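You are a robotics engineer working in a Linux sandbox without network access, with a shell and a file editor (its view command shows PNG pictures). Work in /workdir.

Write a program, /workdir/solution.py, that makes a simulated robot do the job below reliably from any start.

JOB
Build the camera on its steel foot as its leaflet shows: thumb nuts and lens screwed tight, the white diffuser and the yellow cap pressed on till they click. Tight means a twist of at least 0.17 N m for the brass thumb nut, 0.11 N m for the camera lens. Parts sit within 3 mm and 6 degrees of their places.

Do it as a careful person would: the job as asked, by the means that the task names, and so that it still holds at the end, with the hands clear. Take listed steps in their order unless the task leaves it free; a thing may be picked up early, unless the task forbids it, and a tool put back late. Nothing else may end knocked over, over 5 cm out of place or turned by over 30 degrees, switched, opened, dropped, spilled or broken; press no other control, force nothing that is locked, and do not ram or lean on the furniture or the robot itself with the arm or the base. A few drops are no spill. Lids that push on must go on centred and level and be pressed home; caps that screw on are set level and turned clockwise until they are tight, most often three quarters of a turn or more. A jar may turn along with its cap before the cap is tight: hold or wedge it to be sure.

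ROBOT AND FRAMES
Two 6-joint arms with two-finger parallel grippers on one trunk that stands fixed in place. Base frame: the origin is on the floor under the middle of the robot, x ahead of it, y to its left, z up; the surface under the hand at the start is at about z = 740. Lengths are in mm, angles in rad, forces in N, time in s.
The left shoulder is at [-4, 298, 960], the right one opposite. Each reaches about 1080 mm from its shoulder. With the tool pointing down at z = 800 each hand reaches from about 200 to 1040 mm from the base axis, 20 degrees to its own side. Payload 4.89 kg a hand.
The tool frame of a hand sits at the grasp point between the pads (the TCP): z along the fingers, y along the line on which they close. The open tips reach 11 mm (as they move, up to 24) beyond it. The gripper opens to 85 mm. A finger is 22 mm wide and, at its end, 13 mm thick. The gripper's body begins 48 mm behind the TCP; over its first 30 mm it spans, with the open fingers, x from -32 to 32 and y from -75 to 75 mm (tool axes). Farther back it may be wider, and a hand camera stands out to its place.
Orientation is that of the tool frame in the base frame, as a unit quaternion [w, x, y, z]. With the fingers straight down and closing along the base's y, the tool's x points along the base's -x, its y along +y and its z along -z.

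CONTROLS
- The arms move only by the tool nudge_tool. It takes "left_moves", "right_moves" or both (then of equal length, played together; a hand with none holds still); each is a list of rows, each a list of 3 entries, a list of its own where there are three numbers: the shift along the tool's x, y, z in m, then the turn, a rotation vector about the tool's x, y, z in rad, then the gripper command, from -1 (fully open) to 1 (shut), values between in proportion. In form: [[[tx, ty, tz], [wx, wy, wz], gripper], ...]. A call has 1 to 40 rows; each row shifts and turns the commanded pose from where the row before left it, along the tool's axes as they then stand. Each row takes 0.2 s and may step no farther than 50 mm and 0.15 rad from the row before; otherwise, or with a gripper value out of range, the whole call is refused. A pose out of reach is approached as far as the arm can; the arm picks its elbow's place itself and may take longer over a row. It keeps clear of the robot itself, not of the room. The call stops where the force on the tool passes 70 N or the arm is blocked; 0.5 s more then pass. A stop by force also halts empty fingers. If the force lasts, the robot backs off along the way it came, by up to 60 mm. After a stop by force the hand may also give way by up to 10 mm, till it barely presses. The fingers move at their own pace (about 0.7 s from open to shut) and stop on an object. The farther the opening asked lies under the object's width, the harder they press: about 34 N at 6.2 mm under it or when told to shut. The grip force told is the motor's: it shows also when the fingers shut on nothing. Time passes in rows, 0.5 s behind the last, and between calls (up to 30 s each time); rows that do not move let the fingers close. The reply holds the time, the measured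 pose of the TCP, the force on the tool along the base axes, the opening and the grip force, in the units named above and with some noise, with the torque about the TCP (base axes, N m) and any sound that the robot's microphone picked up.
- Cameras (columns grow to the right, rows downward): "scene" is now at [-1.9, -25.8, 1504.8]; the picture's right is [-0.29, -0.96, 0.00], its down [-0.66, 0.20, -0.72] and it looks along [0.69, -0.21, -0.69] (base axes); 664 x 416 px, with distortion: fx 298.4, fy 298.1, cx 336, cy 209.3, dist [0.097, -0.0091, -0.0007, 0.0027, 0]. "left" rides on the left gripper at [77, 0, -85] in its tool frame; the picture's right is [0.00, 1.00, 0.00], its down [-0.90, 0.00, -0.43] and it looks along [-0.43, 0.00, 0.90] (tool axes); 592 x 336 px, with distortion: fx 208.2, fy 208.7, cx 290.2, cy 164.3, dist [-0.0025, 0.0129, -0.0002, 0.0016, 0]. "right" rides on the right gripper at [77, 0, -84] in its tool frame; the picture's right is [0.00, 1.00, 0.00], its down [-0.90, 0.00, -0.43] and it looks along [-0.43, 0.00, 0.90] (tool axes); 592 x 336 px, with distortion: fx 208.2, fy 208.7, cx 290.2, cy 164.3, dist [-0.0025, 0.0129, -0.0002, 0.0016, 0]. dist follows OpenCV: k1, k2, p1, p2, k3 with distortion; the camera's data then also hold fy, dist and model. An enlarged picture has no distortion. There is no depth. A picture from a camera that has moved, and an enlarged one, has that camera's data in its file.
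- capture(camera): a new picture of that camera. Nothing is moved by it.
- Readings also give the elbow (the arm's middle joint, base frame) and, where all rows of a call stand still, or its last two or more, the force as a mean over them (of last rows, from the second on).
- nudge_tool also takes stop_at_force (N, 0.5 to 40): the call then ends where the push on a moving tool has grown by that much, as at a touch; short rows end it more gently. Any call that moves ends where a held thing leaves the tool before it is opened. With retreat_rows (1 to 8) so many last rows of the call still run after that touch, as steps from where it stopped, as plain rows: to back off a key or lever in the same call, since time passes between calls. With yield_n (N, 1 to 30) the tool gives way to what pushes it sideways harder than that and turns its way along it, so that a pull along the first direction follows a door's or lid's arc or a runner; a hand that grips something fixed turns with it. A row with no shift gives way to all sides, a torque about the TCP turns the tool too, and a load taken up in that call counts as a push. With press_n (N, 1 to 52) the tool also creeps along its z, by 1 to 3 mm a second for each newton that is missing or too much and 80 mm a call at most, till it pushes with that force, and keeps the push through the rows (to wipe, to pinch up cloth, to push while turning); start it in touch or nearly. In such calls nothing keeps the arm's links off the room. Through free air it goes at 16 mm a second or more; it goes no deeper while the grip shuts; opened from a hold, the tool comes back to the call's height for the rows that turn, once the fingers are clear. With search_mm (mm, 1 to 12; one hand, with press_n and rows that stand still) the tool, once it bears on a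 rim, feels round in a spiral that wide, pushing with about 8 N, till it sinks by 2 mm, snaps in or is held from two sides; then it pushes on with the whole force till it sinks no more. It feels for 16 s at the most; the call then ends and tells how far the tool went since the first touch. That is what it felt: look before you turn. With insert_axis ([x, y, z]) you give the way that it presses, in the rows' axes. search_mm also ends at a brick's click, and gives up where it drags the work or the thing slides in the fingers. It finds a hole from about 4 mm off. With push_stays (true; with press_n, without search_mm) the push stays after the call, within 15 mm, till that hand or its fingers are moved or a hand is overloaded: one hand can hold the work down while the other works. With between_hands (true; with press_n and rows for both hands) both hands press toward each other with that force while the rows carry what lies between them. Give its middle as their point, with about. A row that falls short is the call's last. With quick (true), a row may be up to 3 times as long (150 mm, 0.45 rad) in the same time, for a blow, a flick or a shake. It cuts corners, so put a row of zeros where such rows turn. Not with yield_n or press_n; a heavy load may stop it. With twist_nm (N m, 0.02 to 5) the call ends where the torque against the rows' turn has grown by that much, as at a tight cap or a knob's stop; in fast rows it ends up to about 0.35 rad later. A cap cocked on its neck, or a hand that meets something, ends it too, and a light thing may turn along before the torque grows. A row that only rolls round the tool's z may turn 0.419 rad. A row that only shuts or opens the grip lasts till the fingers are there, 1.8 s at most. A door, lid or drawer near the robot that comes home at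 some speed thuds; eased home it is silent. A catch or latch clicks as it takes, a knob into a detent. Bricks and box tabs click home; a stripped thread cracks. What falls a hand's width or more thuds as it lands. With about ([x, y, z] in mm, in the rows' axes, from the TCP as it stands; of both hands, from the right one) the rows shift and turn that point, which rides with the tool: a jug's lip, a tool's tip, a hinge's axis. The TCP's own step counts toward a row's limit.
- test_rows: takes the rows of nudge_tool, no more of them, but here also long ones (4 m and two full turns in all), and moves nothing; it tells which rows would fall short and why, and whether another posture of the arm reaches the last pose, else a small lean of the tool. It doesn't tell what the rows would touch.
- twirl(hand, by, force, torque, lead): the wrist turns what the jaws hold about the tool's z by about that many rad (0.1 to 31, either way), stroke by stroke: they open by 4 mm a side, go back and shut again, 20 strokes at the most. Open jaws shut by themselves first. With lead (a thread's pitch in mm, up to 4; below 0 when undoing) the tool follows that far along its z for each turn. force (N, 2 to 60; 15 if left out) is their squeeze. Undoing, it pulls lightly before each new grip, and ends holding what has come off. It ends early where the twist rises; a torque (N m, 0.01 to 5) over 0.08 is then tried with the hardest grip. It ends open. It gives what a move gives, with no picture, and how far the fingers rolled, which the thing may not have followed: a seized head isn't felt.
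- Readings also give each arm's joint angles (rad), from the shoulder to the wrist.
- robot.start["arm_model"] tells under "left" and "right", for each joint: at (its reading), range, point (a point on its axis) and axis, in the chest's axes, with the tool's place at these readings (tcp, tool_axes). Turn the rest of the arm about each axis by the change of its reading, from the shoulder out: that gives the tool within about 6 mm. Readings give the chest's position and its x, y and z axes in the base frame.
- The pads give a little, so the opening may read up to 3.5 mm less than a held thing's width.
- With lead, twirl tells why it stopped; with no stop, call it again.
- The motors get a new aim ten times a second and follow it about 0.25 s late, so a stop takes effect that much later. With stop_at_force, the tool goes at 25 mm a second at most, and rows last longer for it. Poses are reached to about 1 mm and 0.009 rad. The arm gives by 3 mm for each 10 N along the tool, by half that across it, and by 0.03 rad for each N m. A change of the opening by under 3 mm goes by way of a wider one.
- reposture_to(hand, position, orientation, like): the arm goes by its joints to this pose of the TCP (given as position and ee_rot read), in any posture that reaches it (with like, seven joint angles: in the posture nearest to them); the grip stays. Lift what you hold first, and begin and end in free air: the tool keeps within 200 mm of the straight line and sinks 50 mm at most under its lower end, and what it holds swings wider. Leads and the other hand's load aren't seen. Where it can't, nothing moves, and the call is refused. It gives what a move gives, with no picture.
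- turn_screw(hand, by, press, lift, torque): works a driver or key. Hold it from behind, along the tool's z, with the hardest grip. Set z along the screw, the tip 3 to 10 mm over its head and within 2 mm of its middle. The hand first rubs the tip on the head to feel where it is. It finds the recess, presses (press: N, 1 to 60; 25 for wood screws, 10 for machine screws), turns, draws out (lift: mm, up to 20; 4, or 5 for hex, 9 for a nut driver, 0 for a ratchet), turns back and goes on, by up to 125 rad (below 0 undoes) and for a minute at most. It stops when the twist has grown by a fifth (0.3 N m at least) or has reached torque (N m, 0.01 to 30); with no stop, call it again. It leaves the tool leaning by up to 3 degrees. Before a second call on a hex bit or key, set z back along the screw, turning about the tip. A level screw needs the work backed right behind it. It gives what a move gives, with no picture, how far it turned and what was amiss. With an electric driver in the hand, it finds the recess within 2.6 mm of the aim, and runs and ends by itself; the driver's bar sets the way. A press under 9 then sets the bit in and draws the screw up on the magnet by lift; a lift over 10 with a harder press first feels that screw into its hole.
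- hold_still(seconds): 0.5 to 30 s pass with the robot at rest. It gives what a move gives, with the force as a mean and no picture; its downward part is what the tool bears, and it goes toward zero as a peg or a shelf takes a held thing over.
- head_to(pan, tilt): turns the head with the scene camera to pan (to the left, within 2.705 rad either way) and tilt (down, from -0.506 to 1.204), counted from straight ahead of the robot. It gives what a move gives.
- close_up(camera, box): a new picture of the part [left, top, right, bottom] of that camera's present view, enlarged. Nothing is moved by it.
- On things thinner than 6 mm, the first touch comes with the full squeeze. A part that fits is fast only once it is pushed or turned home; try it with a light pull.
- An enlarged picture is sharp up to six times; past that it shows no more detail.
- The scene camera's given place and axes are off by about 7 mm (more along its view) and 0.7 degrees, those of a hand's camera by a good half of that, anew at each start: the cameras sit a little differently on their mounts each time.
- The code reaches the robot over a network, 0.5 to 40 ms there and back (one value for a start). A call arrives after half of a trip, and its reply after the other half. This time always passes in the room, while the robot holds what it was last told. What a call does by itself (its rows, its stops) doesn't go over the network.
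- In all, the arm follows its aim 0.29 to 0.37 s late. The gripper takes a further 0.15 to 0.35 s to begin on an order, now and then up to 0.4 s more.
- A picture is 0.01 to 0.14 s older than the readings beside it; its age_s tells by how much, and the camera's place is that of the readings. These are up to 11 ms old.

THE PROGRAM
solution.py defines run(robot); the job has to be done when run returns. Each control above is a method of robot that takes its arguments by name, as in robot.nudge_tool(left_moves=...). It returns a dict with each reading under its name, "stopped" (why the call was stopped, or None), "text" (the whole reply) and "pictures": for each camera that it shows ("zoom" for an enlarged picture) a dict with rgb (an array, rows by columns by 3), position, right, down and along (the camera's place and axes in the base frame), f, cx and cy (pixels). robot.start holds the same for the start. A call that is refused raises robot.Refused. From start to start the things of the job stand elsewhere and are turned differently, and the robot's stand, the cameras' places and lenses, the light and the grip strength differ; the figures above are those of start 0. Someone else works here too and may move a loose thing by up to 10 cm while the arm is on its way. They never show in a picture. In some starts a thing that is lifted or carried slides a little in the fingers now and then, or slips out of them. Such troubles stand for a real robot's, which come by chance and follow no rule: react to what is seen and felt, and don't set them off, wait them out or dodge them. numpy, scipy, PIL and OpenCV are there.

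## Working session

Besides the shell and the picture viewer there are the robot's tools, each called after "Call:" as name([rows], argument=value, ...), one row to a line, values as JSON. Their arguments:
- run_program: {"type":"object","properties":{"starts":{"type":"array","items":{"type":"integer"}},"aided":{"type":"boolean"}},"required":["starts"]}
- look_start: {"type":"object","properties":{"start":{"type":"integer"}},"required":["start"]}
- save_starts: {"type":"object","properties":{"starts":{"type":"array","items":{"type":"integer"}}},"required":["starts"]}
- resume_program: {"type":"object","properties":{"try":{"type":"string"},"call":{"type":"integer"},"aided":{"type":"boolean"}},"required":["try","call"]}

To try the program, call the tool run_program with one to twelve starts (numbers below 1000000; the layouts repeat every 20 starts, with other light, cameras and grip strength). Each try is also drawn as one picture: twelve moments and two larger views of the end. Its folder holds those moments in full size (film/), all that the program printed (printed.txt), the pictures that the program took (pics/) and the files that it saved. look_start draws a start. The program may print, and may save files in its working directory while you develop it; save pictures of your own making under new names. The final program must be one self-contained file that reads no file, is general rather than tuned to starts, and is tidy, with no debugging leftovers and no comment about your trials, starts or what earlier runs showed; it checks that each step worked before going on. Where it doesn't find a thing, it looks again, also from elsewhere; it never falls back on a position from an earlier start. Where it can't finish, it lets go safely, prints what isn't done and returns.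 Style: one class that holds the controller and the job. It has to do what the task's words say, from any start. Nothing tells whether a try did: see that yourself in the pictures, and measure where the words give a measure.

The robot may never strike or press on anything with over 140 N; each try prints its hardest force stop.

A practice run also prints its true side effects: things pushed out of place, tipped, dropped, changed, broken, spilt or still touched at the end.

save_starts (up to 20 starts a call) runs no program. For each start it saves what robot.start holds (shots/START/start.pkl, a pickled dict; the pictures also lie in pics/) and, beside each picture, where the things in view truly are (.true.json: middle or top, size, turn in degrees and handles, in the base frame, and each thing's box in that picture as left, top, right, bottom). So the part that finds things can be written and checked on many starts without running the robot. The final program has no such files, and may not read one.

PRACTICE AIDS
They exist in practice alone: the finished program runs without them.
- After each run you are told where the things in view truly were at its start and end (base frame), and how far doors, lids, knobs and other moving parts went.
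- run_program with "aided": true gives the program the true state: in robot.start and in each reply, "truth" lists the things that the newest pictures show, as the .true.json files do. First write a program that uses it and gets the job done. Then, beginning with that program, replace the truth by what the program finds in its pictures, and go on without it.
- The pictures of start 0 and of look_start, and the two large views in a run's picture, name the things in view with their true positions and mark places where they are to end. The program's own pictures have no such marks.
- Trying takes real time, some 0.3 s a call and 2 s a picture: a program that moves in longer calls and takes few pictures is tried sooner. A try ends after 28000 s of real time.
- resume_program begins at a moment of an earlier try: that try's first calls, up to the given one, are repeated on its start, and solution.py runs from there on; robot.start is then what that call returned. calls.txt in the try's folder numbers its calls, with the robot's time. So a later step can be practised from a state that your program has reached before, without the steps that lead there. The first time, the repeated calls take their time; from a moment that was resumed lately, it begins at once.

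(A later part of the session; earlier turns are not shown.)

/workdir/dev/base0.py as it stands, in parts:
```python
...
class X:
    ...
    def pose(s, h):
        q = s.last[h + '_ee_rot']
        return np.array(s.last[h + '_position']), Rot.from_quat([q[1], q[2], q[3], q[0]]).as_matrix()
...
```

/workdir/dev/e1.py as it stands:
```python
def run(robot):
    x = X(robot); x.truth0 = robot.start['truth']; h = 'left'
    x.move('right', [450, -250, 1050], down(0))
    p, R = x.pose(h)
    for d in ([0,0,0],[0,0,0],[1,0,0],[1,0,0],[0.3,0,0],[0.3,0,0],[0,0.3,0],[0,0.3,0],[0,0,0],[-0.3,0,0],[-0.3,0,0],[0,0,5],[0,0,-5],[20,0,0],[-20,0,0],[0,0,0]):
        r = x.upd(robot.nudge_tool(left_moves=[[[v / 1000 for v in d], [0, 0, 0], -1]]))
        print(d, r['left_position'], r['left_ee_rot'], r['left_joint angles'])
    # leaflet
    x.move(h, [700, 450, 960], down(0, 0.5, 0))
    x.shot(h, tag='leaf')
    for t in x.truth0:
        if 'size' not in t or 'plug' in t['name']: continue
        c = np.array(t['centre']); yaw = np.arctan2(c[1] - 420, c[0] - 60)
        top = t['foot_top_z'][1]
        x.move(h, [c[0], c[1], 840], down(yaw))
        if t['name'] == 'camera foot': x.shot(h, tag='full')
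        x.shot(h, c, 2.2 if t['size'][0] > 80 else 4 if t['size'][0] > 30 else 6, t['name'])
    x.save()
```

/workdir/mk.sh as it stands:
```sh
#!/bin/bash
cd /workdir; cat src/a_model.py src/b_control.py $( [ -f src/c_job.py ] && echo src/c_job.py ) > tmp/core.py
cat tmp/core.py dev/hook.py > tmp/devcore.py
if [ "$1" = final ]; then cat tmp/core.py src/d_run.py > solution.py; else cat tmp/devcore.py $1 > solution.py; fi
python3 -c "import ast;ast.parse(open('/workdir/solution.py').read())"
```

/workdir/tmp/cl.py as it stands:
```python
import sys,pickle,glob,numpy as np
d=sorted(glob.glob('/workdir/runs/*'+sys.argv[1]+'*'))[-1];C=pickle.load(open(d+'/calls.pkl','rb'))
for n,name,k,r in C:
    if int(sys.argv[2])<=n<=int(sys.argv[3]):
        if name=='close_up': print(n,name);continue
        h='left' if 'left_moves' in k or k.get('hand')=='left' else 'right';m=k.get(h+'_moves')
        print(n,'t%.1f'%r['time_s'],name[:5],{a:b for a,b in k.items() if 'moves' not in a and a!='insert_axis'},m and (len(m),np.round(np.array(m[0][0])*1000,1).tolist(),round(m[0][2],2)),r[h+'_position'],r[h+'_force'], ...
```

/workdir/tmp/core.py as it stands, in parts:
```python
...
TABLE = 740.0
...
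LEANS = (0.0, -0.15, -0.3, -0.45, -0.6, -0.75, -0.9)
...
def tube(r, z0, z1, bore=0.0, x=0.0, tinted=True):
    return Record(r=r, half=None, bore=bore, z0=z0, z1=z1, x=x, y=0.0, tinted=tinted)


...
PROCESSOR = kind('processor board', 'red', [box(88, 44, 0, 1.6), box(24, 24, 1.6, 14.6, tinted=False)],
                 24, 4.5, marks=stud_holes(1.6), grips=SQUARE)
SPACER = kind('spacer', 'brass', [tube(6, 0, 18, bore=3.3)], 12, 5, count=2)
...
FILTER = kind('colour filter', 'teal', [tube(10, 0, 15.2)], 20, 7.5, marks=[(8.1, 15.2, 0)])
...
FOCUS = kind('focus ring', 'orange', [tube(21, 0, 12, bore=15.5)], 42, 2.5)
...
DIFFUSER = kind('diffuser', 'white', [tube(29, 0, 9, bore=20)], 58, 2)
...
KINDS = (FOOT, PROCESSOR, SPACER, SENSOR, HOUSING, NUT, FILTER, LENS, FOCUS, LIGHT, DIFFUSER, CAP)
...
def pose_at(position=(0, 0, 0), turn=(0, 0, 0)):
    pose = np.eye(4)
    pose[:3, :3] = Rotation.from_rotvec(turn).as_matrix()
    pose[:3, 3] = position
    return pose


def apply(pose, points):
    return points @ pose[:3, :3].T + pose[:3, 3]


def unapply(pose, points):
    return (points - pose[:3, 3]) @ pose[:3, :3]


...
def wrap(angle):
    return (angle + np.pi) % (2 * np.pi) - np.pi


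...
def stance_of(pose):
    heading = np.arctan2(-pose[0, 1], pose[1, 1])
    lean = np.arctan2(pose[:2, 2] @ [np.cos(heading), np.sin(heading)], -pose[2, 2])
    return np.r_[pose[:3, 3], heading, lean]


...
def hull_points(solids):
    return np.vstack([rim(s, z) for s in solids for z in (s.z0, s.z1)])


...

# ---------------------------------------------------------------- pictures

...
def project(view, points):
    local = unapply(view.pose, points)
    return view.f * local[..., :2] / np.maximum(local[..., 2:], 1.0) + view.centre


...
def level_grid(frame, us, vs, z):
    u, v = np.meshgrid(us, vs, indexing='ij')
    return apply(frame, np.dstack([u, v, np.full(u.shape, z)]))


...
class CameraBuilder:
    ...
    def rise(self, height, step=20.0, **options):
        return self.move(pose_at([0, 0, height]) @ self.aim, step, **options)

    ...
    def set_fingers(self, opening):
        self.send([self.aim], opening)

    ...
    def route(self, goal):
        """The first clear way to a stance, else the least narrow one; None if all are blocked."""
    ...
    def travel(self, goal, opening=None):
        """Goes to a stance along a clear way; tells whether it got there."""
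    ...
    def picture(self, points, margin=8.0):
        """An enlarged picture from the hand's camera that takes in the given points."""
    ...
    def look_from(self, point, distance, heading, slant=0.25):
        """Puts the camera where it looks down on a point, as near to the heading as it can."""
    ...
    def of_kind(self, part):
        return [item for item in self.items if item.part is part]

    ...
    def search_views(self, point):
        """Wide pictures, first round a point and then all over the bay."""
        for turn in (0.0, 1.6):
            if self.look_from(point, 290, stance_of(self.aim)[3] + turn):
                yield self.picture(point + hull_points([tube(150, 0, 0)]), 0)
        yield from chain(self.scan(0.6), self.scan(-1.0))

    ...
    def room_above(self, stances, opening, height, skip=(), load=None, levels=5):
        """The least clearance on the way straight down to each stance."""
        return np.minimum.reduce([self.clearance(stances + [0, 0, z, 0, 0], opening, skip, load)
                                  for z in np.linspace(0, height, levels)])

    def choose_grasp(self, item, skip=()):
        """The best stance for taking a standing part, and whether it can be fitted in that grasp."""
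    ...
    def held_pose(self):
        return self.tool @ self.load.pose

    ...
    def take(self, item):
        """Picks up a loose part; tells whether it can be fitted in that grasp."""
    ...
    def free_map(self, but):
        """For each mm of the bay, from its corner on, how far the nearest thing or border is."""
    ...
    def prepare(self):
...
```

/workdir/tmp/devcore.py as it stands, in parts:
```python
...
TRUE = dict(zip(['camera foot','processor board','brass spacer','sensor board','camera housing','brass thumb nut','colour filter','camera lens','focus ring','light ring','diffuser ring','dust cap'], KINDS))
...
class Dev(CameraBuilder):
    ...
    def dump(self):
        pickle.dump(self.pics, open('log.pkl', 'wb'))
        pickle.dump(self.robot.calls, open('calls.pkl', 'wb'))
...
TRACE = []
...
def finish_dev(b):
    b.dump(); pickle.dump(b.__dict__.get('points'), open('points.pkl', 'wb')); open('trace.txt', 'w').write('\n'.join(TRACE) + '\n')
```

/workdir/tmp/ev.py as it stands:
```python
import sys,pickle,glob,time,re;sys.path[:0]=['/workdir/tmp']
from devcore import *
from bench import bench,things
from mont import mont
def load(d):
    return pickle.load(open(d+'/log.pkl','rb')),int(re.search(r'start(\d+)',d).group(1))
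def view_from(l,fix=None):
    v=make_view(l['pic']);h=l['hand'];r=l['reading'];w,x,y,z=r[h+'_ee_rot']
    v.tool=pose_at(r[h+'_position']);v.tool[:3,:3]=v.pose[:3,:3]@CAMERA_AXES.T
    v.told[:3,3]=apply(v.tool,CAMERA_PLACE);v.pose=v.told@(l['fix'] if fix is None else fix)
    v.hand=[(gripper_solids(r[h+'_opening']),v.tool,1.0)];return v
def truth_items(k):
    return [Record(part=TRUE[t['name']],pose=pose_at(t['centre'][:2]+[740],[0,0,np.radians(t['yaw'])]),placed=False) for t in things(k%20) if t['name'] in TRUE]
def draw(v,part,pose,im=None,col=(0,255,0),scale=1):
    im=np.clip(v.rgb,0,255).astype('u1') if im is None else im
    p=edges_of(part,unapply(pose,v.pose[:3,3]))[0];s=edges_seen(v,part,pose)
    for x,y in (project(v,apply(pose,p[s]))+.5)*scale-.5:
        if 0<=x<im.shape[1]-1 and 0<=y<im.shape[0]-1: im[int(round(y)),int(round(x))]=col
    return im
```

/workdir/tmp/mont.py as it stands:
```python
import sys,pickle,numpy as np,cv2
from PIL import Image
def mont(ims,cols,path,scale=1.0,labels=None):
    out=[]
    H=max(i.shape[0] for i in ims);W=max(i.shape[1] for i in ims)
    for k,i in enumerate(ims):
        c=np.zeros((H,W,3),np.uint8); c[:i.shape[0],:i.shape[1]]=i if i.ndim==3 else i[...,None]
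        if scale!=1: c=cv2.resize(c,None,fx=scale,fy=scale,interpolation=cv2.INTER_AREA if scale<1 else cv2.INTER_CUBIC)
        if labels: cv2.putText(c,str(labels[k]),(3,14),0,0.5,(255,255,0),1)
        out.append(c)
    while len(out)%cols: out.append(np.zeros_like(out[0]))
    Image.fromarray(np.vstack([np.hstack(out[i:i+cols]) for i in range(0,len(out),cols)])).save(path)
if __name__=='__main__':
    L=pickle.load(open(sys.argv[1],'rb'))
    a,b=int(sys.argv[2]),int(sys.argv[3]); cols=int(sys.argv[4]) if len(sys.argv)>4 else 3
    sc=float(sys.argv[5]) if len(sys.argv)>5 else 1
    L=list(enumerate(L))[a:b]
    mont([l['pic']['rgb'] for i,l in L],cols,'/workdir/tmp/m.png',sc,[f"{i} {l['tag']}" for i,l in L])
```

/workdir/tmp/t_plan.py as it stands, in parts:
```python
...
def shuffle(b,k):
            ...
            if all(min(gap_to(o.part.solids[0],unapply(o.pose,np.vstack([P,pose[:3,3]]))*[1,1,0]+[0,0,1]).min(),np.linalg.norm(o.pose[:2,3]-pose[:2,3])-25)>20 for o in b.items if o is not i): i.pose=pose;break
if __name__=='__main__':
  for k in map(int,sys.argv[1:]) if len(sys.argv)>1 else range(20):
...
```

View /workdir/runs/016_start22/film.png

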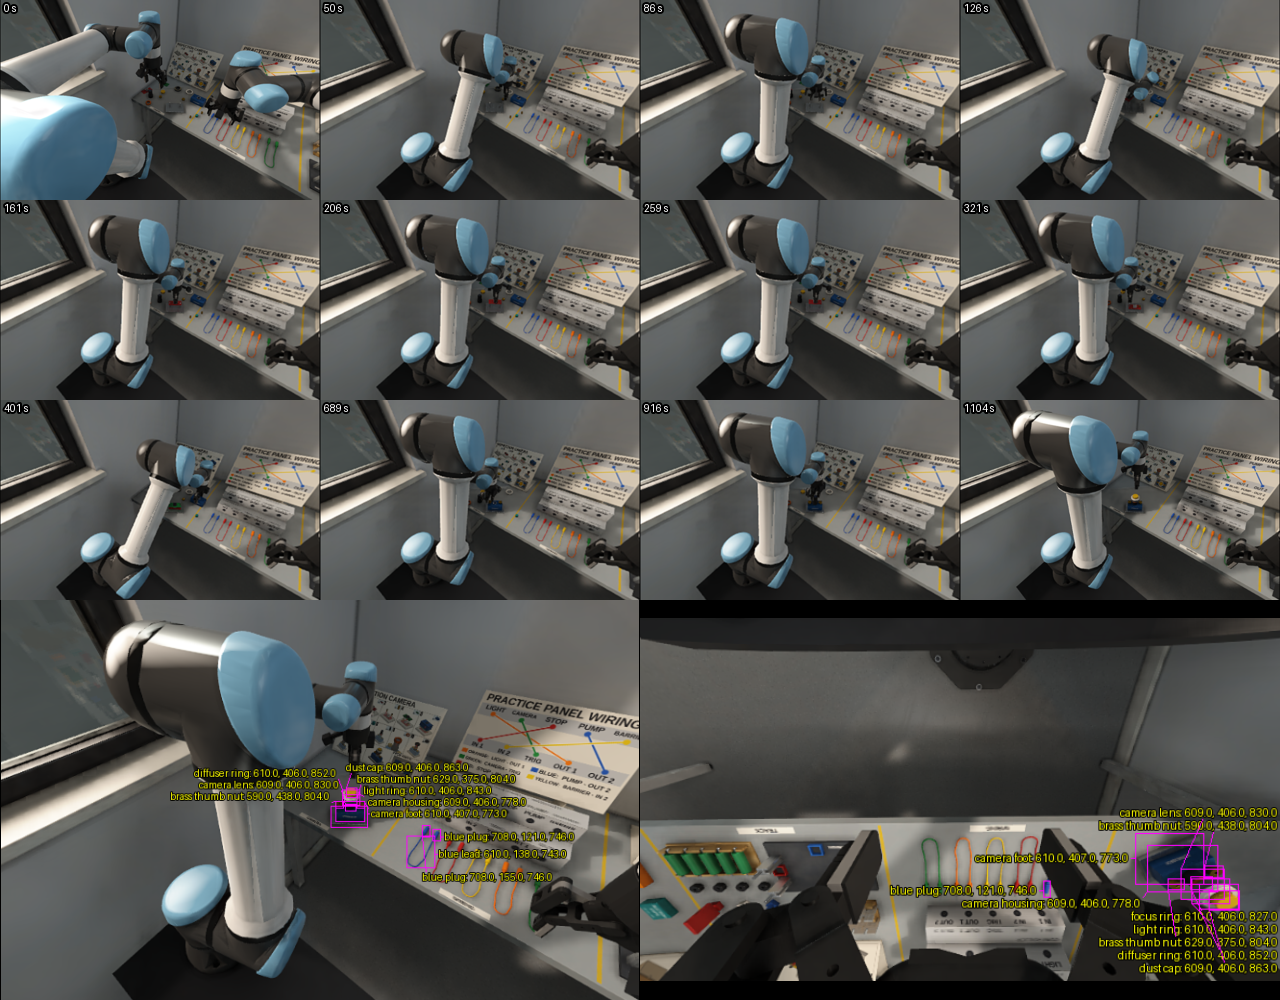

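```bash
cd /workdir; grep -v '^ *File\|^ *[~^]' runs/016_start33/trace.txt | cut -c1-190 | awk '/== c.* 3$/{p=1} /== c.* 4$/{p=0} p' | cut -c1-170; grep -v '^ *File\|^ *[~^]' runs/016_start22/trace.txt | tail -16 | cut -c1-170
```

```text
== c124 t239 3
   measure [v37] share 1.00 moved -0.08 0.04 0.00 yaw 0.001
c128 measure(sensor board@<720.3 338.8 740.0>,v37) -> True
c132 grip(rec,[720.49 338.8  767.78   5.26   0.  ]) -> True F[-0.2, 0.7, 0.8] gap 24.1 held [720.75 338.96   0.  ]
c133 carry([668.73 359.52 783.61  -1.51  -0.  ]) -> True F[-0.3, -0.6, -0.2] gap 24.1 held [668.58 358.96  16.1 ]
c134 carry([585.77 392.12 846.9   -1.51  -0.  ]) -> True F[-0.4, 0.1, -0.1] gap 24.1 held [586.11 392.2   79.4 ]
   check_load [v38] share 0.86 moved 0.22 0.07 -0.00 yaw -0.000
c135 check_load() -> True F[-0.4, 0.1, -0.1] gap 24.1 held [586.03 392.41  79.4 ] TRUE [([586.0, 393.0, 826.0], 0)]
   measure_stack [v39] share 0.73 moved -0.25 -0.26 -0.00 yaw 0.008
c142 lower(8.50,0.70) -> False F[0.3, 0.2, -0.3] gap 24.1 held [585.63 392.71  58.9 ]
c143 lower(18.30,3,6) -> True F[-0.3, 0.7, 0.7] gap 24.1 held [585.63 392.61  43.3 ] STOP
c144 lower(15.70,0.70,8) -> True F[0.1, 0.0, 1.1] gap 24.1 held [585.63 392.51  43.3 ] STOP
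c145 lower(15.70,0.70,11) -> True F[0.0, 0.7, 0.8] gap 24.1 held [585.63 392.51  43.3 ] STOP
c146 lower(15.70,0.70,14) -> True F[0.1, -0.8, 1.2] gap 24.1 held [585.73 392.51  43.3 ] STOP
c146 feed(step:sensor board) -> False F[0.1, -0.8, 1.2] gap 24.1 held [585.73 392.51  43.3 ] STOP
c147 lift_off() -> None
c148 carry([585.85 391.9  846.9   -1.51  -0.  ]) -> True F[0.4, 0.7, -0.8] gap 24.1 held [585.72 391.98  79.4 ]
   check_load [v40] share 0.67 moved 1.45 0.85 0.01 yaw 0.000
c149 check_load() -> True F[0.4, 0.7, -0.8] gap 24.1 held [584.77 393.37  79.4 ] TRUE [([586.0, 392.0, 820.0], 0)]
   measure_stack [v41] share 0.76 moved 0.12 -0.59 -0.00 yaw 0.016
c157 lower(8.50,0.70) -> True F[-1.7, 3.1, 0.3] gap 24.1 held [586.36 392.06  63.72] STOP
c158 nudge_tool |stopped in row 3 (left hand): it sank and bears again, or is held from two sides; the commanded pose is now the measured one
c159 lower(16.38,0.70,6) -> True F[0.3, 0.3, 1.6] gap 24.1 held [585.68 392.05  43.88] STOP
c160 lower(16.28,0.70,8) -> True F[0.3, 0.3, 0.9] gap 24.1 held [585.79 392.1   43.78] STOP
c161 lower(16.18,0.70,11) -> True F[-0.5, -0.2, 1.2] gap 24.1 held [585.69 392.    43.28] STOP
c162 lower(15.68,0.70,14) -> True F[-0.2, -0.5, 2.0] gap 24.1 held [586.03 391.67  42.58] STOP
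c162 feed(step:sensor board) -> False F[-0.2, -0.5, 2.0] gap 24.1 held [586.03 391.67  42.58] STOP
c163 lift_off() -> None
c164 carry([587.4  390.67 846.89  -1.5   -0.  ]) -> True F[-0.5, 0.0, 0.7] gap 24.1 held [586.18 392.33  79.5 ]
   check_load [v42] share 0.65 moved -0.05 0.20 -0.00 yaw 0.000
c165 check_load() -> True F[-0.5, 0.0, 0.7] gap 24.1 held [585.98 392.27  79.5 ] TRUE [([587.0, 391.0, 820.0], 1)]
   measure_stack [v43] share 0.80 moved -1.06 -0.40 -0.00 yaw 0.005
c173 lower(8.50,0.70) -> True F[-4.2, 2.6, 1.9] gap 24.1 held [586.44 391.74  62.22] STOP
c174 lower(21.62,3,6) -> True F[-3.3, 2.0, 2.1] gap 24.1 held [586.41 391.7   62.22] STOP
c178 lower(21.71,3,8) -> True F[-3.8, 1.7, 1.6] gap 24.1 held [586.21 391.78  62.01] STOP
c180 lower(21.40,3,11) -> True F[-0.7, 0.3, -0.4] gap 24.1 held [586.15 391.84  61.4 ] STOP
c181 lower(20.80,3,14) -> False F[-3.7, 0.0, 4.6] gap 24.1 held [586.01 391.46  42.61]
c182 lower(15.01,0.70,14) -> True F[-0.3, 1.0, 2.2] gap 24.1 held [586.09 391.66  42.61] STOP
c182 feed(step:sensor board) -> False F[-0.3, 1.0, 2.2] gap 24.1 held [586.09 391.66  42.61] STOP
c183 lift_off() -> None
c183 put(step:sensor board) -> False
c184 carry([688.51 420.04 781.59  -1.57  -0.  ]) -> True F[-1.2, -0.8, -0.4] gap 24.1 held [687.52 420.22  13.5 ]
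c185 lower(26,1.00,3) -> True F[0.4, -0.7, 0.7] gap 24.1 held [687.12 420.22   6.1 ] STOP
c187 set_aside() -> None
   measure [v45] share 1.00 moved 0.21 -0.10 -0.00 yaw -0.001
c191 measure(sensor board@<687.1 420.2 740.0>,v45) -> True
c197 grip(rec,[687.97 418.18 767.78   4.71   0.  ]) -> True F[0.4, -0.3, -0.7] gap 24.1 held [687.8  418.26   0.  ]
c198 carry([664.69 411.33 783.73  -1.49  -0.  ]) -> True F[0.4, -0.6, -0.1] gap 24.1 held [663.97 412.22  15.7 ]
c199 carry([586.92 390.08 847.    -1.49  -0.  ]) -> True F[0.0, 0.5, -0.3] gap 24.1 held [586.35 391.48  79.4 ]
   check_load [v46] share 0.83 moved 0.15 0.12 -0.00 yaw -0.000
c200 check_load() -> True F[0.0, 0.5, -0.3] gap 24.1 held [586.22 391.62  79.4 ] TRUE [([586.0, 392.0, 826.0], 0)]
   measure_stack [v47] share 0.75 moved -0.25 -0.30 -0.00 yaw 0.004
c204 lower(8.50,0.70) -> False F[-0.7, 0.0, -0.5] gap 24.1 held [586.52 391.12  59.  ]
c205 lower(18.40,3,6) -> False F[0.6, -0.7, -0.7] gap 24.1 held [586.87 390.82  40.3 ]
c206 lower(12.70,0.70,6) -> True F[-0.6, 0.4, 1.1] gap 24.1 held [586.81 390.86  37.1 ] STOP
c206 feed(step:sensor board) -> True F[-0.6, 0.4, 1.1] gap 24.1 held [586.81 390.86  37.1 ] STOP
c206 put(step:sensor board) -> True
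   measure_stack [v48] share 0.75 moved -0.25 -0.06 -0.00 yaw -0.003
   inspect [v49] share 0.84 moved -0.06 -0.09 0.00 yaw -0.001
c210 inspect(sensor board@<586.8 390.9 777.1>,step:sensor board) -> True
c453 measure(dust cap@<710.3 583.6 740.0>,v103) -> True
c457 grip(rec,[710.44 583.7  766.71  -1.05   0.  ]) -> True F[0.2, -0.2, 1.0] gap 36.7 held [710.04 583.49   0.  ]
c458 carry([661.04 497.16 782.16  -1.01   0.  ]) -> True F[0.3, -0.2, -0.4] gap 36.7 held [660.71 495.98  15.3 ]
c459 carry([609.39 406.06 902.    -1.01   0.  ]) -> True F[-0.4, 0.0, 0.7] gap 36.7 held [610.39 406.16 136.5 ]
   check_load [v104] share 0.98 moved -0.33 -0.06 -0.00 yaw -0.000
c460 check_load() -> True F[-0.4, 0.0, 0.7] gap 36.7 held [610.17 406.41 136.5 ] TRUE [([610.0, 406.0, 883.0], 0)]
   measure_stack [v105] share 0.90 moved -0.09 -0.30 -0.00 yaw 0.009
c463 lower(8.50,0.70) -> False F[-0.5, -0.4, 4.2] gap 36.7 held [609.4  405.56 117.6 ]
c464 nudge_tool |heard: snap|stopped in row 6 (left hand): the force on the tool changed by as much as was asked; the commanded pose now lies on the row's line, as far al
c464 lower(9.10,0.70,6) -> True F[-1.0, 1.7, -1.9] gap 36.7 held [609.35 406.18 116.6 ] HEARD snap STOP
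c464 feed(step:dust cap) -> True F[-1.0, 1.7, -1.9] gap 36.7 held [609.35 406.18 116.6 ] HEARD snap STOP
c464 put(step:dust cap) -> True
   measure_stack [v106] share 0.91 moved -0.14 -0.38 -0.00 yaw 0.008
   inspect [v107] share 1.00 moved 0.38 0.32 0.00 yaw 0.000
c468 inspect(dust cap@<609.3 406.2 856.6>,step:dust cap) -> True
== c468 t1102 13
```

```bash
cd /workdir; cat > dev/r_drop.py <<'E'
def true_of(b, item, near):
    c = [t for t in b.robot.truth or [] if TRUE.get(t['name']) is item.part
         and all(np.linalg.norm(np.array(t['centre'][:2]) - apply(o.pose, o.part.middle)[:2]) > 6 for o in b.of_kind(item.part) if o is not item)]
    return min(c, key=lambda t: np.linalg.norm(np.array(t['centre'][:2]) - near[:2])) if c else None
def drop(b, item, rng, angle=None, spot=None):
    """takes the item with a leaning hand and lets it fall turned"""
    global LEANS
    keep = LEANS; LEANS = (-0.6, -0.75, -0.45)
    if b.choose_grasp(item)[0] is None: LEANS = keep
    b.take(item); LEANS = keep
    s0 = stance_of(b.aim)
    if spot is None:
        g = level_grid(b.bay, np.arange(110., 320, 15), np.arange(60., 330, 15), 0).reshape(-1, 3)
        f = b.free_map(item)(g[None])[0]; spot = g[np.argmax(np.minimum(f, 60) + rng.random(len(f)) * 15)]
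    want = s0[4] + (rng.uniform(1.2, 2.2) if angle is None else angle)
    for lean in np.arange(min(want, 1.5), -0.5, -0.15):
        st = np.array([[*spot[:2], TABLE + z, h, lean] for z in (75, 90, 110) for h in np.linspace(-np.pi, np.pi, 16, endpoint=False)])
        room = b.room_above(st, 85, 50, load=b.load, levels=2)
        cost = 0.02 * st[:, 2] + abs(wrap(st[:, 3] - s0[3])) * .3; cost[room < 8] = np.inf
        if np.isfinite(cost).any() and b.route(st[cost.argmin()]) is not None and b.travel(st[cost.argmin()]): break
    place = b.held_pose[:3, 3]; b.load = None; b.set_fingers(85); b.robot.hold_still(seconds=2); b.rise(50)
    item.pose = pose_at([*place[:2], TABLE])
    TRACE.append('DROP %s turned %.2f' % (item.part.name, stance_of(b.tool)[4] - s0[4]))
def run(robot):
    b = Dev(robot); rng = np.random.default_rng(int(robot.start['left_joint angles'][0] * 1e5) % 9999 + int(robot.start['pictures']['left']['rgb'].sum()) % 9999); drops = []
    try:
        b.prepare()
        order = [i for i in b.items if not i.placed]; rng.shuffle(order)
        for item in order:
            try: drop(b, item, rng)
            except RuntimeError as e: print(e); b.load = None; b.set_fingers(85); b.rise(50); continue
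            first, t = len(b.pics), None
            for n, v in enumerate(b.search_views(item.pose[:3, 3])):
                t = true_of(b, item, item.pose[:3, 3]) or t
                if t and n >= 1: break
            if not t: print('lost', item.part.name); b.items = [i for i in b.items if i is not item]; continue
            mid = len(b.pics); c = np.array(t['centre'])
            guess = item.pose
            item.pose = pose_at(c, [0, 0, np.radians(t['yaw'])]) @ pose_at(turn=[np.radians(t['tilt']), 0, 0]) @ pose_at(-item.part.middle)
            h = stance_of(b.aim)[3]
            for turn in (0, 2.0, -2.0):
                if b.look_from(c, 175, h + turn, 0.45): b.picture(c + hull_points([tube(item.part.radius + 8, -15, 15)]), 12)
            t = true_of(b, item, c) or t
            drops.append((KINDS.index(item.part), first, mid, len(b.pics), t, guess)); print(item.part.name, t['tilt'], t['centre'][2], int(np.linalg.norm(c[:2] - guess[:2, 3])))
    except Exception:
        print(traceback.format_exc()[-500:]); TRACE.append(traceback.format_exc())
    pickle.dump(drops, open('drops.pkl', 'wb')); finish_dev(b)
E
./mk.sh dev/r_drop.py
```

```text
(no output)
```

Call:
run_program(starts=[41,43,46,48], aided=true)

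```text
start 41: the program ran to its end; ended at 712 s after 342 calls; force stops 0; side effects: none; picture: runs/017_start41/film.png
truly, at the start (base frame, mm): camera foot middle [780.0, -156.0, 773.0], turned 137.0 degrees; processor board middle [941.0, -178.0, 748.0], turned -48.0 degrees; brass spacer middle [803.0, -80.0, 749.0], turned -88.0 degrees; brass spacer middle [732.0, -442.0, 749.0], turned -44.0 degrees; sensor board middle [858.0, -241.0, 747.0], turned -131.0 degrees; camera housing middle [724.0, -331.0, 764.0], turned 91.0 degrees; colour filter middle [603.0, -291.0, 747.0], turned 180.0 degrees; focus ring middle [1023.0, -281.0, 746.0], turned -106.0 degrees; light ring middle [676.0, -223.0, 750.0], turned 66.0 degrees; brass thumb nut middle [901.0, -67.0, 747.0], turned 160.0 degrees; brass thumb nut middle [995.0, -87.0, 747.0], turned 22.0 degrees; camera lens middle [916.0, 19.0, 772.0], turned -8.0 degrees; diffuser ring middle [813.0, -429.0, 744.0], turned 96.0 degrees; dust cap middle [928.0, -357.0, 746.0], turned -162.0 degrees; blue lead middle [529.0, -404.0, 743.0]; red lead middle [472.0, -460.0, 743.0]
truly, at the end (base frame, mm): camera foot middle [780.0, -156.0, 773.0], turned 137.0 degrees; processor board middle [950.0, -322.0, 755.0], turned 16.0 degrees; brass spacer middle [903.0, -116.0, 746.0], turned -81.0 degrees; brass spacer middle [1024.0, -353.0, 746.0], turned 128.0 degrees; sensor board middle [968.0, -218.0, 746.0], turned 0.0 degrees; camera housing middle [722.0, -329.0, 764.0], turned 92.0 degrees; colour filter middle [1104.0, -276.0, 750.0], turned -150.0 degrees; focus ring middle [893.0, -282.0, 746.0], turned 31.0 degrees; light ring middle [699.0, -208.0, 750.0], turned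 -34.0 degrees; brass thumb nut middle [883.0, -166.0, 747.0], turned -50.0 degrees; brass thumb nut middle [856.0, -269.0, 747.0], turned 7.0 degrees; camera lens middle [851.0, -315.0, 758.0], turned -52.0 degrees; diffuser ring middle [805.0, -464.0, 744.0], turned -109.0 degrees; dust cap middle [929.0, -363.0, 746.0], turned -163.0 degrees; blue plug middle [610.0, -461.0, 746.0], turned -135.0 degrees; blue plug middle [586.0, -486.0, 746.0], turned -135.0 degrees
processor board 21 755.0 18
sensor board 180 746.0 79
lens 95 758.0 66
focus ring 0 746.0 37
colour filter 90 750.0 206
thumb nut 0 747.0 11
light ring 180 750.0 46
spacer 90 746.0 77
the dust cap is lost
housing 0 764.0 32
thumb nut 180 747.0 83
spacer 90 746.0 163
diffuser 0 744.0 31

start 43: the program ran to its end; ended at 742 s after 350 calls; force stops 0; side effects: none; picture: runs/017_start43/film.png
truly, at the start (base frame, mm): camera foot middle [604.0, 493.0, 773.0], turned -100.0 degrees; processor board middle [699.0, 663.0, 748.0], turned -70.0 degrees; brass spacer middle [751.0, 555.0, 749.0], turned -76.0 degrees; sensor board middle [702.0, 472.0, 747.0], turned -94.0 degrees; camera housing middle [596.0, 324.0, 764.0], turned 151.0 degrees; colour filter middle [635.0, 205.0, 747.0], turned 144.0 degrees; focus ring middle [832.0, 659.0, 746.0], turned -13.0 degrees; light ring middle [541.0, 657.0, 750.0], turned -102.0 degrees; brass thumb nut middle [701.0, 581.0, 747.0], turned -13.0 degrees; brass thumb nut middle [802.0, 564.0, 747.0], turned 79.0 degrees; camera lens middle [612.0, 615.0, 772.0], turned -97.0 degrees; diffuser ring middle [788.0, 449.0, 744.0], turned 159.0 degrees; dust cap middle [796.0, 227.0, 746.0], turned -45.0 degrees; red lead middle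 [609.0, 58.0, 743.0]; blue lead middle [610.0, 138.0, 743.0]; yellow lead middle [610.0, -22.0, 743.0]
truly, at the end (base frame, mm): camera foot middle [604.0, 493.0, 773.0], turned -100.0 degrees; processor board middle [647.0, 543.0, 762.0], turned 149.0 degrees; brass spacer middle [754.0, 504.0, 746.0], turned -143.0 degrees; brass spacer middle [713.0, 280.0, 746.0], turned -102.0 degrees; sensor board middle [704.0, 367.0, 746.0], turned 55.0 degrees; camera housing middle [702.0, 253.0, 766.0], turned -69.0 degrees; colour filter middle [771.0, 537.0, 747.0], turned 95.0 degrees; focus ring middle [776.0, 255.0, 746.0], turned -26.0 degrees; light ring middle [770.0, 294.0, 768.0], turned -131.0 degrees; brass thumb nut middle [912.0, 352.0, 747.0], turned -26.0 degrees; brass thumb nut middle [726.0, 571.0, 747.0], turned 140.0 degrees; camera lens middle [700.0, 427.0, 758.0], turned 122.0 degrees; diffuser ring middle [788.0, 411.0, 744.0], turned -59.0 degrees; dust cap middle [819.0, 474.0, 746.0], turned 96.0 degrees; blue plug middle [708.0, 155.0, 746.0], turned -90.0 degrees; blue plug middle [708.0, 121.0, 746.0], turned -90.0 degrees
thumb nut 0 747.0 141
sensor board 180 746.0 56
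focus ring 0 746.0 28
spacer 90 746.0 103
colour filter 180 747.0 88
light ring 90 769.0 72
diffuser 180 744.0 43
spacer 90 746.0 20
processor board 0 762.0 51
lens 95 758.0 84
dust cap 180 746.0 51
thumb nut 180 747.0 31
housing 172 766.0 158

start 46: the program ran to its end; ended at 780 s after 406 calls; force stops 1, the hardest at 70 N; side effects: none; picture: runs/017_start46/film.png
truly, at the start (base frame, mm): camera foot middle [574.0, 502.0, 773.0], turned -94.0 degrees; processor board middle [645.0, 687.0, 748.0], turned 178.0 degrees; brass spacer middle [555.0, 268.0, 749.0], turned -102.0 degrees; brass spacer middle [587.0, 335.0, 749.0], turned -125.0 degrees; sensor board middle [810.0, 659.0, 747.0], turned -59.0 degrees; camera housing middle [688.0, 407.0, 764.0], turned -92.0 degrees; colour filter middle [705.0, 228.0, 747.0], turned -174.0 degrees; focus ring middle [548.0, 641.0, 746.0], turned -70.0 degrees; light ring middle [710.0, 590.0, 750.0], turned -57.0 degrees; brass thumb nut middle [584.0, 385.0, 747.0], turned 65.0 degrees; brass thumb nut middle [508.0, 358.0, 747.0], turned -83.0 degrees; camera lens middle [825.0, 573.0, 772.0], turned -178.0 degrees; diffuser ring middle [789.0, 397.0, 744.0], turned 0.0 degrees; dust cap middle [503.0, 260.0, 746.0], turned 39.0 degrees; yellow lead middle [560.0, -22.0, 743.0]; red lead middle [559.0, 58.0, 743.0]
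truly, at the end (base frame, mm): camera foot middle [574.0, 502.0, 773.0], turned -94.0 degrees; processor board middle [681.0, 520.0, 748.0], turned 65.0 degrees; brass spacer middle [712.0, 510.0, 746.0], turned -170.0 degrees; brass spacer middle [644.0, 737.0, 749.0], turned 56.0 degrees; sensor board middle [833.0, 709.0, 747.0], turned -31.0 degrees; camera housing middle [811.0, 663.0, 791.0], turned -31.0 degrees; colour filter middle [625.0, 706.0, 747.0], turned -67.0 degrees; focus ring middle [855.0, 495.0, 746.0], turned -46.0 degrees; light ring middle [769.0, 492.0, 750.0], turned -140.0 degrees; brass thumb nut middle [539.0, 211.0, 747.0], turned -117.0 degrees; brass thumb nut middle [820.0, 535.0, 747.0], turned 126.0 degrees; camera lens middle [825.0, 573.0, 772.0], turned -178.0 degrees; diffuser ring middle [631.0, 341.0, 744.0], turned -109.0 degrees; dust cap middle [726.0, 329.0, 746.0], turned 163.0 degrees; camera leaflet middle [972.0, 485.0, 873.0], turned -90.0 degrees; yellow lead middle [560.0, -22.0, 743.0]
housing 90 791.0 27
the sensor board could not be picked up
dust cap 180 746.0 31
diffuser 180 744.0 45
spacer 180 749.0 220
focus ring 0 746.0 35
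thumb nut 180 747.0 100
processor board 10 755.0 17
spacer 90 746.0 23
light ring 180 750.0 61
the lens could not be picked up
thumb nut 180 747.0 116
colour filter 180 747.0 154

start 48: the program ran to its end; ended at 685 s after 324 calls; force stops 0; side effects: none; picture: runs/017_start48/film.png
truly, at the start (base frame, mm): camera foot middle [724.0, -213.0, 773.0], turned -158.0 degrees; processor board middle [915.0, -327.0, 748.0], turned 56.0 degrees; brass spacer middle [807.0, -145.0, 749.0], turned -124.0 degrees; brass spacer middle [644.0, -338.0, 749.0], turned 5.0 degrees; sensor board middle [819.0, -64.0, 747.0], turned -75.0 degrees; camera housing middle [723.0, -453.0, 764.0], turned -133.0 degrees; colour filter middle [715.0, -368.0, 747.0], turned 166.0 degrees; focus ring middle [975.0, -133.0, 746.0], turned 173.0 degrees; light ring middle [894.0, -227.0, 750.0], turned -47.0 degrees; brass thumb nut middle [902.0, -103.0, 747.0], turned -114.0 degrees; brass thumb nut middle [861.0, -157.0, 747.0], turned 154.0 degrees; camera lens middle [1028.0, -200.0, 772.0], turned 31.0 degrees; diffuser ring middle [779.0, -526.0, 744.0], turned -152.0 degrees; dust cap middle [572.0, -335.0, 746.0], turned -90.0 degrees; red lead middle [436.0, -496.0, 743.0]; blue lead middle [493.0, -439.0, 743.0]
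truly, at the end (base frame, mm): camera foot middle [724.0, -213.0, 773.0], turned -158.0 degrees; processor board middle [836.0, -480.0, 747.0], turned 39.0 degrees; brass spacer middle [880.0, -428.0, 746.0], turned -91.0 degrees; brass spacer middle [647.0, -331.0, 749.0], turned 18.0 degrees; sensor board middle [818.0, -47.0, 747.0], turned -78.0 degrees; camera housing middle [716.0, -524.0, 764.0], turned 67.0 degrees; colour filter middle [744.0, -353.0, 750.0], turned -140.0 degrees; focus ring middle [829.0, -428.0, 746.0], turned -131.0 degrees; light ring middle [873.0, -214.0, 769.0], turned -177.0 degrees; brass thumb nut middle [678.0, -407.0, 752.0], turned 42.0 degrees; brass thumb nut middle [858.0, -305.0, 747.0], turned 81.0 degrees; camera lens middle [797.0, -128.0, 758.0], turned 23.0 degrees; diffuser ring middle [950.0, -335.0, 744.0], turned 125.0 degrees; dust cap middle [800.0, -296.0, 746.0], turned -71.0 degrees
thumb nut 90 752.0 125
spacer 90 746.0 102
dust cap 0 746.0 103
colour filter 90 750.0 12
spacer 0 749.0 36
thumb nut 180 747.0 123
processor board 180 747.0 78
focus ring 0 746.0 27
light ring 90 769.0 7
diffuser 0 744.0 30
lens 95 758.0 30
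housing 180 764.0 126
sensor board 0 747.0 1
```

```bash
cd /workdir/tmp; cat > dv.py <<'E'
from ev import *
def drops(pat='017'):
    out=[]
    for d in sorted(glob.glob('/workdir/runs/%s*'%pat)):
        L,k=load(d)
        for ki,a,m,e,t,guess in pickle.load(open(d+'/drops.pkl','rb')): out.append(Record(L=L,k=k,part=KINDS[ki],a=a,m=m,e=e,t=t,guess=guess,d=d))
    return out
def crop(v,c,r,size=200):
    p=project(v,c);s=r*v.f/unapply(v.pose,c)[2];k=size/2/s
    im=np.clip(v.rgb*min(1.8,120/np.median(v.rgb)),0,255).astype('u1')
    return im,np.array([[k,0,size/2-k*p[0]],[0,k,size/2-k*p[1]]])
if __name__=='__main__':
    D=drops();ims=[];lab=[];seen={}
    for i,d in enumerate(D):
        key=(d.part.name,round(d.t['tilt']/20))
        if seen.get(key,0)>=1 or d.t['tilt']<5 and d.part not in (FILTER,DIFFUSER,FOCUS,SPACER,PROCESSOR): continue
        seen[key]=seen.get(key,0)+1
        for j in range(d.m,min(d.e,d.m+2)):
            v=view_from(d.L[j]);im,M=crop(v,np.array(d.t['centre']),max(d.part.radius,d.part.height/2)*1.3+6)
            ims.append((KINDS.index(d.part),cv2.warpAffine(im,M,(200,200)),f"{i} {d.part.name[:8]} {d.t['tilt']}"))
    ims.sort(key=lambda x:x[0])
    mont([x[1] for x in ims],8,'m.png',1,[x[2] for x in ims])
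E
python3 dv.py
```

```text
(no output)
```

View /workdir/tmp/m.png

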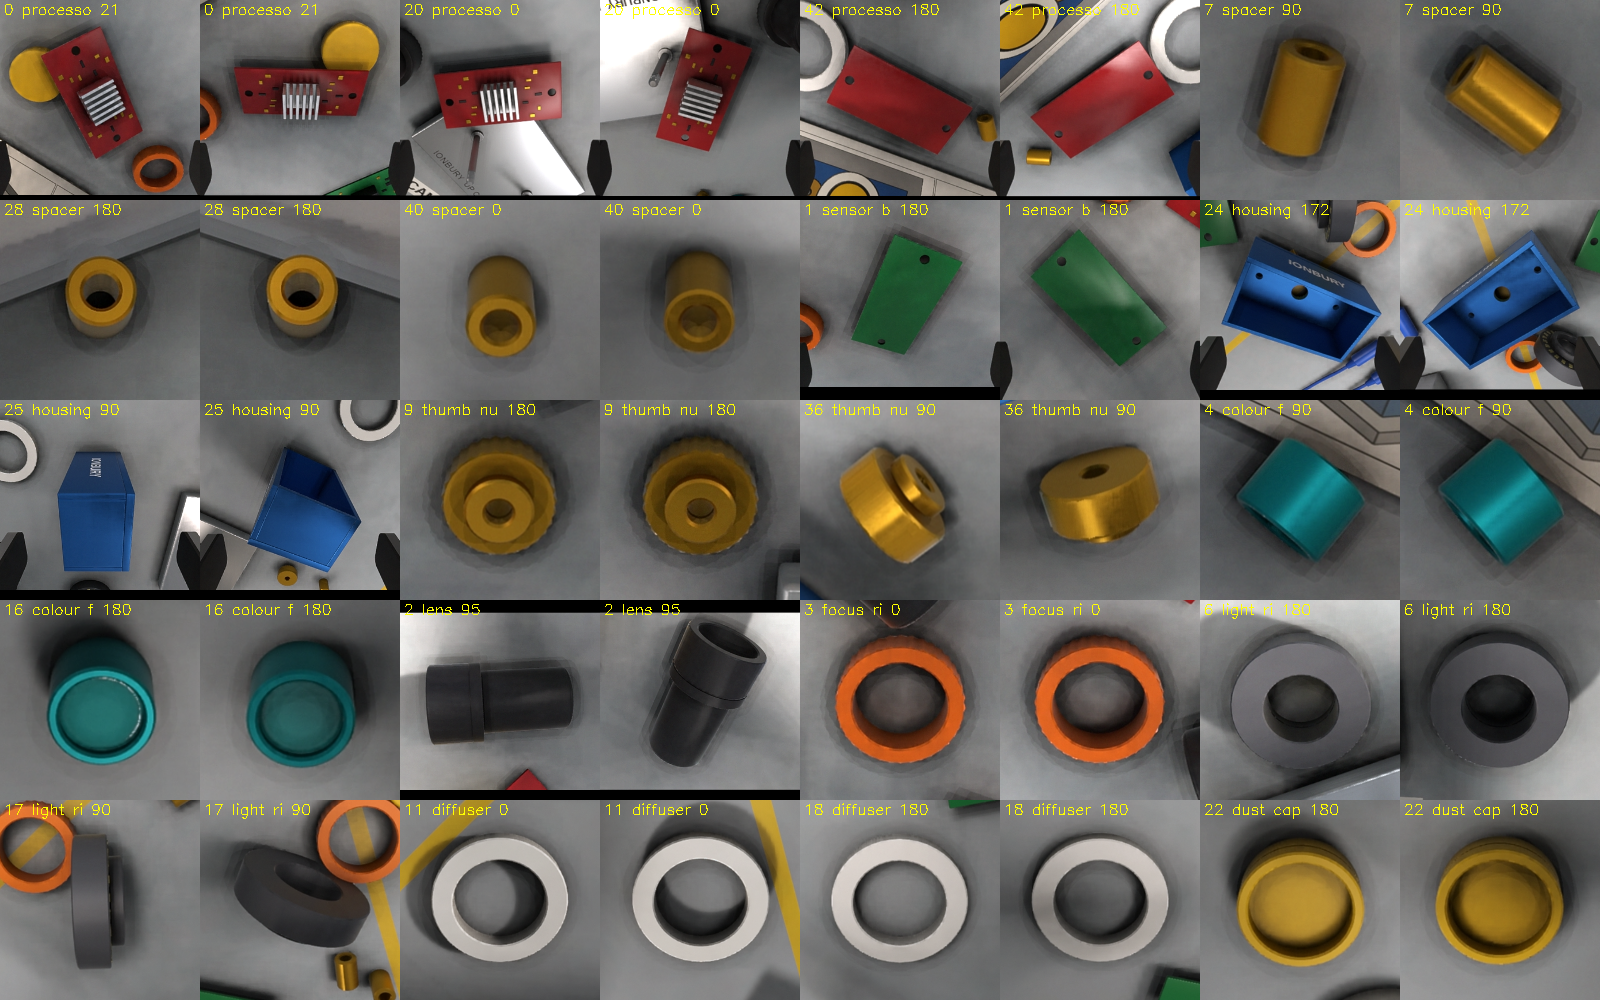

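```bash
cd /workdir/tmp; cat > dv2.py <<'E'
from dv import *
D=drops();ims=[];lab=[]
for i,d in enumerate(D):
    if d.part in (FILTER,DIFFUSER) and d.t['tilt']>100 or d.part is FILTER and d.k==48:
        for j in range(d.m,d.e)[1:3]:
            v=view_from(d.L[j]);im,M=crop(v,np.array(d.t['centre']),d.part.radius*1.2+4,260);ims.append(cv2.warpAffine(im,M,(260,260),flags=cv2.INTER_CUBIC));lab.append(f"{i} {d.t['tilt']}")
for s in (22,31,33):
    L,k=load('/workdir/runs/016_start%d'%s)
    for part in (FILTER,DIFFUSER):
        best=None
        for l in L:
            if 'close_view' in l['tag'] and not l['load']:
                for ki,pose,placed in l['items']:
                    if ki>=0 and KINDS[ki] is part and not placed:
                        f=l['pic']['f'];v=Record(pose=pose_at(l['pic']['position']));
                        if np.linalg.norm(np.array(l['reading'][l['hand']+'_position'][:2])-pose[:2,3])<10: best=(l,pose)
        v=view_from(best[0]);im,M=crop(v,apply(best[1],part.middle),part.radius*1.2+4,260);ims.append(cv2.warpAffine(im,M,(260,260),flags=cv2.INTER_CUBIC));lab.append('upright')
mont(ims,6,'m.png',1,lab)
E
python3 dv2.py; python3 cl.py 017_start46 0 1000 | grep -i -B4 -A2 '70 N\|passed' | cut -c1-220 | head -20
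```

```text
61 t156.1 nudge {} (1, [-14.1, 0.7, 23.8], 0.11) [814.0, 655.1, 866.8] [-8.6, 2.6, 37.6] 39.6 6.4  
62 t157.4 nudge {} (2, [6.6, -0.1, -13.4], 0.11) [812.2, 654.9, 873.8] [-0.4, 0.7, -0.4] 43.1 2.1  stopped in row 2 (left hand): the held thing left the tool; the commanded pose is now the measured one
63 t159.2 nudge {} (1, [-11.5, 0.1, 25.1], 0.11) [812.7, 654.8, 866.5] [-5.6, 0.4, 35.5] 38.4 6.9  
64 t160.5 nudge {} (2, [6.6, 0.0, -13.5], 0.11) [811.9, 656.1, 874.6] [0.4, -0.1, -0.3] 37.2 0.0  stopped in row 2 (left hand): the held thing left the tool; the commanded pose is now the measured one
65 t161.4 nudge {} (1, [-13.0, -0.1, 25.3], 0.11) [812.4, 656.3, 865.6] [0.7, 0.3, 0.4] 53.5 0.1  stopped in row 1 (left hand): the force on the tool passed its limit at 70 N (the readings are from after the stop); the c
66 t163.2 nudge {} (2, [6.5, 0.0, -13.5], 0.11) [812.2, 656.4, 895.1] [0.1, -0.7, 0.0] 38.1 0.1  
67 t165.1 nudge {} (2, [-11.0, -0.3, 21.9], 0.11) [812.8, 654.2, 866.5] [-4.2, 1.6, 37.8] 38.9 8.2  
```

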